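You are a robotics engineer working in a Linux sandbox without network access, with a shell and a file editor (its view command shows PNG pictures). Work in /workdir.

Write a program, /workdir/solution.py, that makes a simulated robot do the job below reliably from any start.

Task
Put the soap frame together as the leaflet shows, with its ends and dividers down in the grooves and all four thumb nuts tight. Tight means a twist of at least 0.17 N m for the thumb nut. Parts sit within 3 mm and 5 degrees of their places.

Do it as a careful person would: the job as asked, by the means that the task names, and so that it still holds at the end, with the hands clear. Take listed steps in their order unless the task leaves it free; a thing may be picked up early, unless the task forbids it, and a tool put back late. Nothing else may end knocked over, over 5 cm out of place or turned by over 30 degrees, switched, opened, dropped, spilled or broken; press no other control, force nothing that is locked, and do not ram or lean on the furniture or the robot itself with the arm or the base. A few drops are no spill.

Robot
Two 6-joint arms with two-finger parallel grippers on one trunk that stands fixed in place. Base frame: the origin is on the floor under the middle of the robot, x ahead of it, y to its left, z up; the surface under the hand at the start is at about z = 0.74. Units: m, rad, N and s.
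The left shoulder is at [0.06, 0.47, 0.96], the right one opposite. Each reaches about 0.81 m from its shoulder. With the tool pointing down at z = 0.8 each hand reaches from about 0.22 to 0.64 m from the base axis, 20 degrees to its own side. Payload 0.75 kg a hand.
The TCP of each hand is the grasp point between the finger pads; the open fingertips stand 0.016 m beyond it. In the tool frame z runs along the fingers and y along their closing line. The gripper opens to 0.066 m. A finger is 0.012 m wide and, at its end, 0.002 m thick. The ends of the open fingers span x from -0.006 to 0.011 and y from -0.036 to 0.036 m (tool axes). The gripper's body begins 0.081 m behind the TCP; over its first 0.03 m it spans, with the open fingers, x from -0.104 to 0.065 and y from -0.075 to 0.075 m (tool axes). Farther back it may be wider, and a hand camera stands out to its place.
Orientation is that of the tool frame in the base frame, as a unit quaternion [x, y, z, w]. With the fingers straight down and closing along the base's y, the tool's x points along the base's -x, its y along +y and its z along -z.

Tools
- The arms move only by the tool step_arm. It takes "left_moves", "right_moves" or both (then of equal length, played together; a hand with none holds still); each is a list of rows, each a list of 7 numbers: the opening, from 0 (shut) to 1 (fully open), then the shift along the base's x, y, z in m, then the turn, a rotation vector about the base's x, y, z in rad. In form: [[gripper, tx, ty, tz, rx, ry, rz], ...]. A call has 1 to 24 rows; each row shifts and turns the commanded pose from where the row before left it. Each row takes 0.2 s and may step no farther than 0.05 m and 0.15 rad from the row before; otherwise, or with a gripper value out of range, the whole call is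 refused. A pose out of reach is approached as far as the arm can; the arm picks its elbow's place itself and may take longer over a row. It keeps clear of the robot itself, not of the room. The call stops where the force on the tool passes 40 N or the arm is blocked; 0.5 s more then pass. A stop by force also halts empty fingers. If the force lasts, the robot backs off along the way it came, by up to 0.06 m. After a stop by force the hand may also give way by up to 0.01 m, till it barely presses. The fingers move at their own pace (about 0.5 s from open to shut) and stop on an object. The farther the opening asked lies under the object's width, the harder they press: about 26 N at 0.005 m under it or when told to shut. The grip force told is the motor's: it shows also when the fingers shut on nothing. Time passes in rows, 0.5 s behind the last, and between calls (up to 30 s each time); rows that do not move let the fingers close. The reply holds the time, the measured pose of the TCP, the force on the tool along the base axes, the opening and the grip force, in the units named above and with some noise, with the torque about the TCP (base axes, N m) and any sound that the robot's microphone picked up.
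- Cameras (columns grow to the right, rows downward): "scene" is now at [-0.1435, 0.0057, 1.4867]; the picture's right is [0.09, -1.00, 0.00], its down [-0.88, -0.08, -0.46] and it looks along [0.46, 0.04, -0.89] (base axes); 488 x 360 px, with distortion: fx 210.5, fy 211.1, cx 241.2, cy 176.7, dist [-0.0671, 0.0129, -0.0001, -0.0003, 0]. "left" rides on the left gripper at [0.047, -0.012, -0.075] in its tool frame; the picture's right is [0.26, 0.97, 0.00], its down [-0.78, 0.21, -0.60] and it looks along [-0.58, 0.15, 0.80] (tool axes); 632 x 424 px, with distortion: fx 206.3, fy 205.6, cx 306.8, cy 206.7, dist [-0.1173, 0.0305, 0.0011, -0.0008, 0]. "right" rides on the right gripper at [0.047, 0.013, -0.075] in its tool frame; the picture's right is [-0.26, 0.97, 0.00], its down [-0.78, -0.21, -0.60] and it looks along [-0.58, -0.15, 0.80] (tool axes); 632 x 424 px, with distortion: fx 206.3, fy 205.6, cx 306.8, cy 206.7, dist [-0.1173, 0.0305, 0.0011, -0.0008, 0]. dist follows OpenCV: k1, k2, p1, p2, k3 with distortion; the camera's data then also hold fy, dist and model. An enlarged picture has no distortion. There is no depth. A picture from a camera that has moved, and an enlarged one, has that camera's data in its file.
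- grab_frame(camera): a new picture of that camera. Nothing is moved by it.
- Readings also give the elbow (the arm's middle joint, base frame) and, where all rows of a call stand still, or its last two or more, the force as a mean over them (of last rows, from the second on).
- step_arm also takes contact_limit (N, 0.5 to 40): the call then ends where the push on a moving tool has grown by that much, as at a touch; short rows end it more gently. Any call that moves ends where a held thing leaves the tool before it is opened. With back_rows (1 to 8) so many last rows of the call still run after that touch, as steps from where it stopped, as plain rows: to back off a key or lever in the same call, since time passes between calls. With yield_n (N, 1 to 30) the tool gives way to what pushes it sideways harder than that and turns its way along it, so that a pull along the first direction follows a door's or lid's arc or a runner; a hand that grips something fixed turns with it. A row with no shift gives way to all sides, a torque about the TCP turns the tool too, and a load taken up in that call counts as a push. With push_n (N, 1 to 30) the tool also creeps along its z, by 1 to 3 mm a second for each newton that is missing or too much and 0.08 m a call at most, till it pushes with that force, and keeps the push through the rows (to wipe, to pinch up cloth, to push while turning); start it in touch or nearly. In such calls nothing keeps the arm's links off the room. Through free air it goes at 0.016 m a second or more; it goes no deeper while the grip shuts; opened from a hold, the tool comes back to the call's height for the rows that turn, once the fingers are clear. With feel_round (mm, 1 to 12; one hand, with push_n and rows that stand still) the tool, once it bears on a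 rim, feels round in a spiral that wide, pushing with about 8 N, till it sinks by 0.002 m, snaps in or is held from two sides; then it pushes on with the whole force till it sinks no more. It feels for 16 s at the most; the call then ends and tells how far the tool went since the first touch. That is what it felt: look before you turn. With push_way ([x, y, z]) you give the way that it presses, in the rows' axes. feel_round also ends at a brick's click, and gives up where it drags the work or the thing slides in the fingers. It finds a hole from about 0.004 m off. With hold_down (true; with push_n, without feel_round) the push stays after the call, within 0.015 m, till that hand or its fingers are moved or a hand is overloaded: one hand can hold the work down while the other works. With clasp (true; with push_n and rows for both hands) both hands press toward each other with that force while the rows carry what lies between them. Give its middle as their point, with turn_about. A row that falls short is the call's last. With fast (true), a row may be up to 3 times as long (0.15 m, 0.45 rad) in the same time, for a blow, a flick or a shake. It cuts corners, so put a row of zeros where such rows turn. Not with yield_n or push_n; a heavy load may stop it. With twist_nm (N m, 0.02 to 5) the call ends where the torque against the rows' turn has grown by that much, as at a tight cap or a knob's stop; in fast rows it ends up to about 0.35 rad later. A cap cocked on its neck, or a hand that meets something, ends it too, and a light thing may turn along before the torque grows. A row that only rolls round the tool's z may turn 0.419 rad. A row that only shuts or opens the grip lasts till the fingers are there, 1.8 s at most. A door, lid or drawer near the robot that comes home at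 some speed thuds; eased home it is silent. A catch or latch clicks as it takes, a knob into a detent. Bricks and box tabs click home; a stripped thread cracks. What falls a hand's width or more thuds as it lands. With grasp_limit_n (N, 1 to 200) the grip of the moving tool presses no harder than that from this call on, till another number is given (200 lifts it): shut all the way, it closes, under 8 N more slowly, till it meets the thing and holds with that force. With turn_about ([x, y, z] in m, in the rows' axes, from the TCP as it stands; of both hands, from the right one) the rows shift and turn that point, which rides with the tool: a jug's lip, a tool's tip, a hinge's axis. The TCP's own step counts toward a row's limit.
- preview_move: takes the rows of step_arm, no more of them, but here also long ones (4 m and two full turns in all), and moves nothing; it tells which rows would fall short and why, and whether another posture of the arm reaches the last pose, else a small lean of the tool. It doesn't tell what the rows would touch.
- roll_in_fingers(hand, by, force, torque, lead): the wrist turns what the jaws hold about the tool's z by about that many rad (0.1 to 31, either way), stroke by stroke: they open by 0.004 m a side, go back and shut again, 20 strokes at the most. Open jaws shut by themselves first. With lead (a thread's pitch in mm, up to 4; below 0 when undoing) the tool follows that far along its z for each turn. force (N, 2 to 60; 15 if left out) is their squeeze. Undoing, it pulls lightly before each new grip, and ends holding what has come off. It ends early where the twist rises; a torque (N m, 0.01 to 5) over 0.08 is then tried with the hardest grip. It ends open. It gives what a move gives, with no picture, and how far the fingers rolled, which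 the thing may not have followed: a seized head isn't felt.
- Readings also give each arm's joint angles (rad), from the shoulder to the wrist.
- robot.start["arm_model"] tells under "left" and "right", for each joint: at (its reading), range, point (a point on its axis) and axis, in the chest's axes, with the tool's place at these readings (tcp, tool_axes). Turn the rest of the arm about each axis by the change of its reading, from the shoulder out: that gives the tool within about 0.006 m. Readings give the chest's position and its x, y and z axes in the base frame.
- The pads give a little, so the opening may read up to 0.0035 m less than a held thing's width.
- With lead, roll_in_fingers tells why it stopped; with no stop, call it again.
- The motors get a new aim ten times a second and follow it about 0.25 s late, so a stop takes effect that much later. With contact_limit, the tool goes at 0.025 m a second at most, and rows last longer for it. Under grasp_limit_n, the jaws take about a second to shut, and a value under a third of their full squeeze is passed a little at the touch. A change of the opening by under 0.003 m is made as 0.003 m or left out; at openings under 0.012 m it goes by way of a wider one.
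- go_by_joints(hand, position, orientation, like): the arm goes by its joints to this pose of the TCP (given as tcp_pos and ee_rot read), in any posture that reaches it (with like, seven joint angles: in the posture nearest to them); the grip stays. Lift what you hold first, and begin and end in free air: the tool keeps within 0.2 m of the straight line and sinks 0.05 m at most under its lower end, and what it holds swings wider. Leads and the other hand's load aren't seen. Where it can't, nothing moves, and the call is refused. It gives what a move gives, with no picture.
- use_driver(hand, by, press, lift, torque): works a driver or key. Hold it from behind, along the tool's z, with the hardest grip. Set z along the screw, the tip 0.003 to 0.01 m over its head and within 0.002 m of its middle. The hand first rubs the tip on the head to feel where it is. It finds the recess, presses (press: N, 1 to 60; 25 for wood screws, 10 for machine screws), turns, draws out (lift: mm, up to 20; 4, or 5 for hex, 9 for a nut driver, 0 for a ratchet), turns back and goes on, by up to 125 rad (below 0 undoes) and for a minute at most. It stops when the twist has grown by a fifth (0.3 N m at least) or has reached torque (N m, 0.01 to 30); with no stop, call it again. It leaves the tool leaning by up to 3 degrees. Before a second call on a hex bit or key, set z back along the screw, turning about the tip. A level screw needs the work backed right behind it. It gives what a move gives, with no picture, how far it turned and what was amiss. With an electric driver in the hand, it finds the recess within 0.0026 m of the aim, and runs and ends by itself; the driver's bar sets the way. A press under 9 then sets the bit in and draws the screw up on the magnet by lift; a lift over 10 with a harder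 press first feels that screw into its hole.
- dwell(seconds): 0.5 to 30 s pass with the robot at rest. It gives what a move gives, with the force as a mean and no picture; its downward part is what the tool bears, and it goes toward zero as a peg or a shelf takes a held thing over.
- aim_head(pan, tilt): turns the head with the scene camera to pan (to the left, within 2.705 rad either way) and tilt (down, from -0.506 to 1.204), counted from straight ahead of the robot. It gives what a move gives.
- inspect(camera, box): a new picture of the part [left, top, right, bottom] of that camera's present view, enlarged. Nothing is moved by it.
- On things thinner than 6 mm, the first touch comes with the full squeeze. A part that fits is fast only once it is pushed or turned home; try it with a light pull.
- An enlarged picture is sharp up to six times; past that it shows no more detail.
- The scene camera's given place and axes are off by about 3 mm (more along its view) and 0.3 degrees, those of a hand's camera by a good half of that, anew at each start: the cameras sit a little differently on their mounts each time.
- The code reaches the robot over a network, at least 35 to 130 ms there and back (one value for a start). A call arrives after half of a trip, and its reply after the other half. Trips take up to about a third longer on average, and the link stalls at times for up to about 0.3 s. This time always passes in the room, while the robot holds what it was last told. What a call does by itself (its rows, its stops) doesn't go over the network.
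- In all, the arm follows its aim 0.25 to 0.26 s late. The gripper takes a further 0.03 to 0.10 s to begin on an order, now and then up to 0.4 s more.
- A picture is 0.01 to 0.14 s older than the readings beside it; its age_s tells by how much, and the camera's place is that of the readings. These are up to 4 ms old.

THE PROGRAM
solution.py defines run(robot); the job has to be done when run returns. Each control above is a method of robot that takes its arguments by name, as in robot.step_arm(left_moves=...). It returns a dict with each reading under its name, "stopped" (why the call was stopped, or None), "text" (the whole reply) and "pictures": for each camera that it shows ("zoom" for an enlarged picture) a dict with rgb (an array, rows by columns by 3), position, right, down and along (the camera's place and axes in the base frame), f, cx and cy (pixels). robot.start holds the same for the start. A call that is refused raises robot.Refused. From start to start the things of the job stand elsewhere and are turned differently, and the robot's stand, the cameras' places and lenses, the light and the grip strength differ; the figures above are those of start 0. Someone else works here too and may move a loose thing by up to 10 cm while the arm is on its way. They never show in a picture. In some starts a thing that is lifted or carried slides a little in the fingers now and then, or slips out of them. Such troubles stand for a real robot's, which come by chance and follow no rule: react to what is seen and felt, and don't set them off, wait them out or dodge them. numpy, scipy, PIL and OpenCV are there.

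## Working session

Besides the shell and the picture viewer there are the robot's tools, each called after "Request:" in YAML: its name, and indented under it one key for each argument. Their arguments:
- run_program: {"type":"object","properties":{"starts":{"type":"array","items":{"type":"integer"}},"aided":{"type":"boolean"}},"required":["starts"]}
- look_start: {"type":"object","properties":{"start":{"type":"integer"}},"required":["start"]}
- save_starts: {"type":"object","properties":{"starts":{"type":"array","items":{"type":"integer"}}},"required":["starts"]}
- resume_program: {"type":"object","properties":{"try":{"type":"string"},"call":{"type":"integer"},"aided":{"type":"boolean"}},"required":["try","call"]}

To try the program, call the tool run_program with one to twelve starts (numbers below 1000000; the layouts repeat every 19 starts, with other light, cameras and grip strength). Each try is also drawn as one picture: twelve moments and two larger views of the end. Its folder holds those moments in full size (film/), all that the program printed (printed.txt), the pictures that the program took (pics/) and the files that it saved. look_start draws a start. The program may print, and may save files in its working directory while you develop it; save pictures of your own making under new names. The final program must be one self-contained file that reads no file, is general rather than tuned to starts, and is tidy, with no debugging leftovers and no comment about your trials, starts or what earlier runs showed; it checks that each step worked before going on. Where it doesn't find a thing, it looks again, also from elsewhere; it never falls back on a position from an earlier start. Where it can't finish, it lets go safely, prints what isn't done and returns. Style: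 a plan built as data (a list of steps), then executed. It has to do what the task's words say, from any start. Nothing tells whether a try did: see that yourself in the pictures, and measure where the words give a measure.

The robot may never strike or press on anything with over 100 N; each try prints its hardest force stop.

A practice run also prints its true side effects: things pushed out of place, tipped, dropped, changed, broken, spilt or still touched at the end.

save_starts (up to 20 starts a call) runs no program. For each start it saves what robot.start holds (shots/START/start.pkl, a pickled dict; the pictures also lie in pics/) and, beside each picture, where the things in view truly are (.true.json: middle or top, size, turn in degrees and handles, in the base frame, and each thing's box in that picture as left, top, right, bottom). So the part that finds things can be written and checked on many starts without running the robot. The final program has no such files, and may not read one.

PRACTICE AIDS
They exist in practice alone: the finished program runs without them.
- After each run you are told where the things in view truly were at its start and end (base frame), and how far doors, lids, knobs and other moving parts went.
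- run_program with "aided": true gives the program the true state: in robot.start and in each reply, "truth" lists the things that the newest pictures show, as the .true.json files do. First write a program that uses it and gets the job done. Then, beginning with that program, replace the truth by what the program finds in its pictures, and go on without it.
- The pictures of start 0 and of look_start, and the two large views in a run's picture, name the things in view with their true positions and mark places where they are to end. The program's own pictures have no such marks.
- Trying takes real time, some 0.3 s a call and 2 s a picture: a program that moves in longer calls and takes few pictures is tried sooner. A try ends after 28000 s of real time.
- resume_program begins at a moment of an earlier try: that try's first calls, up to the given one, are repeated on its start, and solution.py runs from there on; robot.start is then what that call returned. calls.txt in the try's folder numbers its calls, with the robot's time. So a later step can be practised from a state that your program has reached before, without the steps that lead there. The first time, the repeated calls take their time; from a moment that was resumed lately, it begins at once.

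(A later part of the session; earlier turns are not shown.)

Request:
run_program:
  starts: [49,52,41,43,46,47,55,42,39,48]
  aided: true

```text
start 49: the program ran to its end; ended at 1289 s after 1175 calls; force stops 0; side effects: none; picture: runs/023_start49/film.png
truly, at the start (base frame, m): studded frame base middle [0.389, 0.084, 0.795], turned 95.0 degrees; grooved side middle [0.483, 0.391, 0.779], turned 87.0 degrees; grooved side middle [0.547, 0.303, 0.779], turned -88.0 degrees; end board middle [0.365, -0.138, 0.779], turned -88.0 degrees; end board middle [0.367, -0.183, 0.779], turned -88.0 degrees; divider middle [0.368, -0.229, 0.779], turned -88.0 degrees; divider middle [0.37, -0.275, 0.779], turned -88.0 degrees; divider middle [0.371, -0.321, 0.779], turned -88.0 degrees; thumb nut middle [0.535, 0.074, 0.757], turned -130.0 degrees; thumb nut middle [0.574, -0.242, 0.757], turned -140.0 degrees; thumb nut middle [0.549, -0.318, 0.757], turned 145.0 degrees; thumb nut middle [0.301, -0.351, 0.757], turned -56.0 degrees; soap frame work board middle [0.44, 0.05, 0.751], turned -88.0 degrees
truly, at the end (base frame, m): studded frame base middle [0.372, 0.048, 0.795], turned 98.0 degrees; grooved side middle [0.416, 0.053, 0.799], turned 98.0 degrees; grooved side middle [0.328, 0.041, 0.799], turned -83.0 degrees; end board middle [0.361, 0.14, 0.799], turned -82.0 degrees; end board middle [0.385, -0.046, 0.799], turned -82.0 degrees; divider middle [0.366, 0.092, 0.799], turned 98.0 degrees; divider middle [0.377, 0.001, 0.799], turned 98.0 degrees; divider middle [0.372, 0.046, 0.799], turned 98.0 degrees; thumb nut middle [0.313, 0.158, 0.837], turned 42.0 degrees; thumb nut middle [0.4, 0.169, 0.837], turned 174.0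 degrees; thumb nut middle [0.431, -0.063, 0.837], turned 27.0 degrees; thumb nut middle [0.344, -0.074, 0.837], turned 6.0 degrees
[]
real 2182 cpu 152

start 52: the program ran to its end; ended at 1350 s after 1266 calls; force stops 0; side effects: none; picture: runs/023_start52/film.png
truly, at the start (base frame, m): studded frame base middle [0.394, 0.005, 0.795], turned -175.0 degrees; grooved side middle [0.438, 0.326, 0.779], turned -121.0 degrees; grooved side middle [0.286, 0.227, 0.779], turned -94.0 degrees; end board middle [0.348, -0.124, 0.779], turned -90.0 degrees; end board middle [0.348, -0.17, 0.779], turned -90.0 degrees; divider middle [0.348, -0.216, 0.779], turned -90.0 degrees; divider middle [0.348, -0.262, 0.779], turned -90.0 degrees; divider middle [0.347, -0.308, 0.779], turned -90.0 degrees; thumb nut middle [0.386, -0.386, 0.748], turned 13.0 degrees; thumb nut middle [0.539, -0.191, 0.757], turned -133.0 degrees; thumb nut middle [0.437, -0.136, 0.757], turned -93.0 degrees; thumb nut middle [0.519, -0.352, 0.757], turned 175.0 degrees; soap frame work board middle [0.43, 0.061, 0.751], turned -90.0 degrees; soap frame leaflet middle [0.766, 0.062, 0.873], turned -94.0 degrees
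truly, at the end (base frame, m): studded frame base middle [0.394, 0.126, 0.795], turned -149.0 degrees; grooved side middle [0.371, 0.164, 0.799], turned -149.0 degrees; grooved side middle [0.417, 0.088, 0.799], turned 31.0 degrees; end board middle [0.314, 0.077, 0.799], turned -149.0 degrees; end board middle [0.474, 0.176, 0.799], turned 31.0 degrees; divider middle [0.354, 0.103, 0.799], turned 31.0 degrees; divider middle [0.434, 0.149, 0.799], turned 31.0 degrees; divider middle [0.394, 0.126, 0.799], turned 31.0 degrees; thumb nut middle [0.271, 0.104, 0.837], turned 172.0 degrees; thumb nut middle [0.517, 0.148, 0.837], turned -55.0 degrees; thumb nut middle [0.472, 0.224, 0.837], turned -117.0 degrees; thumb nut middle [0.316, 0.029, 0.837], turned -70.0 degrees
[]
real 2151 cpu 158

start 41: the program ran to its end; ended at 1209 s after 1209 calls; force stops 0; side effects: none; picture: runs/023_start41/film.png
truly, at the start (base frame, m): studded frame base middle [0.439, 0.22, 0.795], turned -90.0 degrees; grooved side middle [0.404, 0.531, 0.779], turned -140.0 degrees; grooved side middle [0.592, 0.318, 0.779], turned 89.0 degrees; end board middle [0.361, 0.035, 0.779], turned -90.0 degrees; end board middle [0.361, -0.011, 0.779], turned -90.0 degrees; divider middle [0.361, -0.057, 0.779], turned -90.0 degrees; divider middle [0.362, -0.103, 0.779], turned -90.0 degrees; divider middle [0.362, -0.149, 0.779], turned -90.0 degrees; thumb nut middle [0.574, 0.027, 0.757], turned 38.0 degrees; thumb nut middle [0.28, 0.066, 0.757], turned 58.0 degrees; thumb nut middle [0.282, -0.209, 0.751], turned -172.0 degrees; thumb nut middle [0.443, -0.171, 0.757], turned -16.0 degrees; soap frame work board middle [0.439, 0.22, 0.751], turned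 -90.0 degrees
truly, at the end (base frame, m): studded frame base middle [0.407, 0.218, 0.795], turned -99.0 degrees; grooved side middle [0.363, 0.226, 0.799], turned -99.0 degrees; grooved side middle [0.451, 0.212, 0.799], turned 81.0 degrees; end board middle [0.423, 0.312, 0.799], turned -99.0 degrees; end board middle [0.393, 0.127, 0.799], turned 81.0 degrees; divider middle [0.415, 0.265, 0.799], turned 81.0 degrees; divider middle [0.408, 0.218, 0.799], turned -99.0 degrees; divider middle [0.401, 0.174, 0.799], turned 81.0 degrees; thumb nut middle [0.345, 0.11, 0.837], turned 124.0 degrees; thumb nut middle [0.383, 0.341, 0.837], turned 116.0 degrees; thumb nut middle [0.432, 0.096, 0.837], turned -17.0 degrees; thumb nut middle [0.47, 0.326, 0.837], turned -4.0 degrees
[]
real 2093 cpu 139

start 43: the program ran to its end; ended at 1272 s after 1188 calls; force stops 0; side effects: none; picture: runs/023_start43/film.png
truly, at the start (base frame, m): studded frame base middle [0.428, 0.033, 0.795], turned -90.0 degrees; grooved side middle [0.41, 0.381, 0.779], turned 140.0 degrees; grooved side middle [0.543, 0.283, 0.779], turned -90.0 degrees; end board middle [0.348, -0.152, 0.779], turned -90.0 degrees; end board middle [0.349, -0.198, 0.779], turned -90.0 degrees; divider middle [0.349, -0.244, 0.779], turned -90.0 degrees; divider middle [0.349, -0.29, 0.779], turned -90.0 degrees; divider middle [0.349, -0.336, 0.779], turned -90.0 degrees; thumb nut middle [0.564, -0.055, 0.757], turned 159.0 degrees; thumb nut middle [0.324, -0.365, 0.757], turned -95.0 degrees; thumb nut middle [0.28, -0.396, 0.751], turned -152.0 degrees; thumb nut middle [0.527, -0.367, 0.757], turned -5.0 degrees; soap frame work board middle [0.428, 0.033, 0.751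], turned -90.0 degrees; soap frame leaflet middle [0.732, 0.162, 0.873], turned -95.0 degrees
truly, at the end (base frame, m): studded frame base middle [0.365, 0.052, 0.795], turned -95.0 degrees; grooved side middle [0.321, 0.055, 0.799], turned -95.0 degrees; grooved side middle [0.409, 0.048, 0.799], turned 85.0 degrees; end board middle [0.359, -0.043, 0.799], turned -94.0 degrees; end board middle [0.374, 0.144, 0.799], turned 86.0 degrees; divider middle [0.37, 0.096, 0.799], turned 86.0 degrees; divider middle [0.366, 0.052, 0.799], turned 86.0 degrees; divider middle [0.362, 0.006, 0.799], turned 86.0 degrees; thumb nut middle [0.311, -0.061, 0.837], turned -172.0 degrees; thumb nut middle [0.418, 0.165, 0.837], turned 151.0 degrees; thumb nut middle [0.331, 0.172, 0.837], turned 20.0 degrees; thumb nut middle [0.399, -0.068, 0.837], turned 162.0 degrees
[]
real 2077 cpu 143

start 46: the program ran to its end; ended at 1212 s after 1141 calls; force stops 0; side effects: none; picture: runs/023_start46/film.png
truly, at the start (base frame, m): studded frame base middle [0.361, 0.103, 0.795], turned -176.0 degrees; grooved side middle [0.245, 0.456, 0.779], turned 94.0 degrees; grooved side middle [0.359, 0.335, 0.779], turned -68.0 degrees; end board middle [0.304, -0.013, 0.779], turned -90.0 degrees; end board middle [0.304, -0.059, 0.779], turned -90.0 degrees; divider middle [0.304, -0.105, 0.779], turned -90.0 degrees; divider middle [0.305, -0.151, 0.779], turned -90.0 degrees; divider middle [0.305, -0.197, 0.779], turned -90.0 degrees; thumb nut middle [0.393, -0.059, 0.757], turned 21.0 degrees; thumb nut middle [0.492, -0.134, 0.757], turned 172.0 degrees; thumb nut middle [0.528, 0.16, 0.757], turned 39.0 degrees; thumb nut middle [0.487, -0.196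, 0.757], turned -105.0 degrees; soap frame work board middle [0.383, 0.172, 0.751], turned -90.0 degrees
truly, at the end (base frame, m): studded frame base middle [0.358, 0.125, 0.795], turned -165.0 degrees; grooved side middle [0.347, 0.169, 0.799], turned -165.0 degrees; grooved side middle [0.37, 0.082, 0.799], turned 15.0 degrees; end board middle [0.268, 0.1, 0.799], turned -165.0 degrees; end board middle [0.45, 0.15, 0.799], turned -165.0 degrees; divider middle [0.314, 0.116, 0.799], turned -165.0 degrees; divider middle [0.359, 0.127, 0.799], turned -165.0 degrees; divider middle [0.403, 0.138, 0.799], turned 15.0 degrees; thumb nut middle [0.459, 0.198, 0.837], turned 68.0 degrees; thumb nut middle [0.482, 0.113, 0.837], turned 66.0 degrees; thumb nut middle [0.233, 0.138, 0.837], turned -157.0 degrees; thumb nut middle [0.256, 0.053, 0.837], turned -26.0 degrees
[]
real 2069 cpu 135

start 47: the program ran to its end; ended at 1726 s after 1694 calls; force stops 0; side effects: none; picture: runs/023_start47/film.png
truly, at the start (base frame, m): studded frame base middle [0.399, 0.066, 0.795], turned 171.0 degrees; grooved side middle [0.389, 0.348, 0.779], turned -13.0 degrees; grooved side middle [0.557, 0.444, 0.779], turned 11.0 degrees; end board middle [0.351, -0.074, 0.779], turned -90.0 degrees; end board middle [0.351, -0.12, 0.779], turned -90.0 degrees; divider middle [0.351, -0.166, 0.779], turned -90.0 degrees; divider middle [0.352, -0.212, 0.779], turned -90.0 degrees; divider middle [0.352, -0.258, 0.779], turned -90.0 degrees; thumb nut middle [0.434, -0.263, 0.757], turned -23.0 degrees; thumb nut middle [0.575, 0.015, 0.757], turned -152.0 degrees; thumb nut middle [0.558, -0.155, 0.757], turned 172.0 degrees; thumb nut middle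 [0.542, -0.068, 0.757], turned -59.0 degrees; soap frame work board middle [0.429, 0.111, 0.751], turned -90.0 degrees
truly, at the end (base frame, m): studded frame base middle [0.399, 0.172, 0.795], turned -171.0 degrees; grooved side middle [0.392, 0.216, 0.799], turned -171.0 degrees; grooved side middle [0.405, 0.128, 0.799], turned 9.0 degrees; end board middle [0.306, 0.158, 0.799], turned 8.0 degrees; end board middle [0.491, 0.186, 0.799], turned -172.0 degrees; divider middle [0.444, 0.181, 0.799], turned 8.0 degrees; divider middle [0.399, 0.172, 0.799], turned 8.0 degrees; divider middle [0.354, 0.165, 0.799], turned 8.0 degrees; thumb nut middle [0.29, 0.11, 0.837], turned 134.0 degrees; thumb nut middle [0.521, 0.147, 0.837], turned -118.0 degrees; thumb nut middle [0.507, 0.234, 0.837], turned -53.0 degrees; thumb nut middle [0.276, 0.197, 0.837], turned -116.0 degrees
[]
real 2832 cpu 195

start 55: the program ran to its end; ended at 1295 s after 1234 calls; force stops 0; side effects: none; picture: runs/023_start55/film.png
truly, at the start (base frame, m): studded frame base middle [0.441, 0.222, 0.795], turned -18.0 degrees; grooved side middle [0.444, 0.499, 0.779], turned 93.0 degrees; grooved side middle [0.529, 0.492, 0.779], turned -107.0 degrees; end board middle [0.389, 0.0, 0.779], turned -90.0 degrees; end board middle [0.389, -0.046, 0.779], turned -90.0 degrees; divider middle [0.389, -0.092, 0.779], turned -90.0 degrees; divider middle [0.389, -0.138, 0.779], turned -90.0 degrees; divider middle [0.389, -0.184, 0.779], turned -90.0 degrees; thumb nut middle [0.591, -0.069, 0.757], turned 35.0 degrees; thumb nut middle [0.537, -0.1, 0.757], turned -54.0 degrees; thumb nut middle [0.353, 0.066, 0.757], turned -30.0 degrees; thumb nut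 middle [0.576, -0.204, 0.757], turned 93.0 degrees; soap frame work board middle [0.468, 0.185, 0.751], turned -90.0 degrees
truly, at the end (base frame, m): studded frame base middle [0.436, 0.226, 0.795], turned -17.0 degrees; grooved side middle [0.449, 0.269, 0.799], turned 163.0 degrees; grooved side middle [0.424, 0.184, 0.799], turned -17.0 degrees; end board middle [0.348, 0.254, 0.799], turned -16.0 degrees; end board middle [0.527, 0.199, 0.799], turned 164.0 degrees; divider middle [0.393, 0.238, 0.799], turned 164.0 degrees; divider middle [0.481, 0.214, 0.799], turned 164.0 degrees; divider middle [0.438, 0.227, 0.799], turned -16.0 degrees; thumb nut middle [0.536, 0.151, 0.837], turned -87.0 degrees; thumb nut middle [0.337, 0.302, 0.837], turned 40.0 degrees; thumb nut middle [0.311, 0.218, 0.837], turned -20.0 degrees; thumb nut middle [0.561, 0.235, 0.837], turned -42.0 degrees
[]
real 2130 cpu 158

start 42: the program ran to its end; ended at 1281 s after 1186 calls; force stops 0; side effects: none; picture: runs/023_start42/film.png
truly, at the start (base frame, m): studded frame base middle [0.378, 0.207, 0.795], turned -115.0 degrees; grooved side middle [0.427, 0.489, 0.779], turned -25.0 degrees; grooved side middle [0.55, 0.245, 0.779], turned 102.0 degrees; end board middle [0.345, -0.036, 0.779], turned -91.0 degrees; end board middle [0.344, -0.082, 0.779], turned -91.0 degrees; divider middle [0.343, -0.128, 0.779], turned -91.0 degrees; divider middle [0.343, -0.174, 0.779], turned -91.0 degrees; divider middle [0.342, -0.22, 0.779], turned -91.0 degrees; thumb nut middle [0.539, -0.217, 0.757], turned 83.0 degrees; thumb nut middle [0.559, -0.075, 0.757], turned 122.0 degrees; thumb nut middle [0.546, -0.021, 0.757], turned -68.0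 degrees; thumb nut middle [0.292, 0.0, 0.757], turned -48.0 degrees; soap frame work board middle [0.427, 0.148, 0.751], turned -91.0 degrees
truly, at the end (base frame, m): studded frame base middle [0.372, 0.207, 0.795], turned -116.0 degrees; grooved side middle [0.412, 0.188, 0.799], turned 64.0 degrees; grooved side middle [0.332, 0.227, 0.799], turned -117.0 degrees; end board middle [0.414, 0.291, 0.799], turned 64.0 degrees; end board middle [0.331, 0.122, 0.799], turned 64.0 degrees; divider middle [0.352, 0.165, 0.799], turned 64.0 degrees; divider middle [0.372, 0.207, 0.799], turned 63.0 degrees; divider middle [0.392, 0.248, 0.799], turned 63.0 degrees; thumb nut middle [0.359, 0.083, 0.837], turned 170.0 degrees; thumb nut middle [0.28, 0.122, 0.837], turned 102.0 degrees; thumb nut middle [0.463, 0.293, 0.837], turned 14.0 degrees; thumb nut middle [0.384, 0.332, 0.837], turned 94.0 degrees
[]
real 2091 cpu 136

start 39: the program ran to its end; ended at 1492 s after 1343 calls; force stops 0; side effects: none; picture: runs/023_start39/film.png
truly, at the start (base frame, m): studded frame base middle [0.479, 0.046, 0.795], turned 6.0 degrees; grooved side middle [0.367, 0.334, 0.779], turned -87.0 degrees; grooved side middle [0.53, 0.416, 0.779], turned -152.0 degrees; end board middle [0.413, -0.085, 0.779], turned -91.0 degrees; end board middle [0.412, -0.131, 0.779], turned -91.0 degrees; divider middle [0.411, -0.177, 0.779], turned -91.0 degrees; divider middle [0.41, -0.223, 0.779], turned -91.0 degrees; divider middle [0.409, -0.269, 0.779], turned -91.0 degrees; thumb nut middle [0.445, 0.187, 0.757], turned 144.0 degrees; thumb nut middle [0.548, -0.125, 0.757], turned 99.0 degrees; thumb nut middle [0.458, -0.336, 0.752], turned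 -1.0 degrees; thumb nut middle [0.643, -0.133, 0.757], turned -130.0 degrees; soap frame work board middle [0.496, 0.099, 0.751], turned -91.0 degrees
truly, at the end (base frame, m): studded frame base middle [0.449, 0.2, 0.795], turned 42.0 degrees; grooved side middle [0.419, 0.234, 0.799], turned -138.0 degrees; grooved side middle [0.478, 0.167, 0.799], turned 42.0 degrees; end board middle [0.381, 0.137, 0.799], turned -139.0 degrees; end board middle [0.518, 0.264, 0.799], turned -139.0 degrees; divider middle [0.415, 0.17, 0.799], turned -139.0 degrees; divider middle [0.45, 0.2, 0.799], turned -139.0 degrees; divider middle [0.483, 0.231, 0.799], turned -139.0 degrees; thumb nut middle [0.392, 0.089, 0.837], turned -4.0 degrees; thumb nut middle [0.506, 0.312, 0.837], turned 90.0 degrees; thumb nut middle [0.565, 0.247, 0.837], turned 40.0 degrees; thumb nut middle [0.333, 0.154, 0.837], turned -112.0 degrees
[]
real 2280 cpu 186

start 48: the program ran to its end; ended at 1160 s after 1096 calls; force stops 0; side effects: none; picture: runs/023_start48/film.png
truly, at the start (base frame, m): studded frame base middle [0.384, 0.208, 0.795], turned -90.0 degrees; grooved side middle [0.237, 0.313, 0.779], turned -96.0 degrees; grooved side middle [0.522, 0.507, 0.779], turned 17.0 degrees; end board middle [0.304, 0.023, 0.779], turned -90.0 degrees; end board middle [0.305, -0.023, 0.779], turned -90.0 degrees; divider middle [0.305, -0.069, 0.779], turned -90.0 degrees; divider middle [0.305, -0.115, 0.779], turned -90.0 degrees; divider middle [0.305, -0.161, 0.779], turned -90.0 degrees; thumb nut middle [0.554, -0.071, 0.757], turned 73.0 degrees; thumb nut middle [0.505, -0.221, 0.75], turned -154.0 degrees; thumb nut middle [0.482, 0.128,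 0.757], turned -24.0 degrees; thumb nut middle [0.512, 0.069, 0.757], turned -64.0 degrees; soap frame work board middle [0.384, 0.208, 0.751], turned -90.0 degrees; soap frame leaflet middle [0.709, 0.085, 0.873], turned -86.0 degrees
truly, at the end (base frame, m): studded frame base middle [0.38, 0.208, 0.795], turned -91.0 degrees; grooved side middle [0.425, 0.208, 0.799], turned 89.0 degrees; grooved side middle [0.335, 0.209, 0.799], turned -91.0 degrees; end board middle [0.382, 0.302, 0.799], turned -91.0 degrees; end board middle [0.379, 0.115, 0.799], turned -91.0 degrees; divider middle [0.382, 0.255, 0.799], turned 89.0 degrees; divider middle [0.381, 0.162, 0.799], turned 89.0 degrees; divider middle [0.38, 0.209, 0.799], turned 89.0 degrees; thumb nut middle [0.334, 0.092, 0.837], turned 85.0 degrees; thumb nut middle [0.422, 0.091, 0.837], turned -17.0 degrees; thumb nut middle [0.338, 0.326, 0.837], turned -140.0 degrees; thumb nut middle [0.426, 0.324, 0.837], turned 73.0 degrees
[]
real 2013 cpu 132
```

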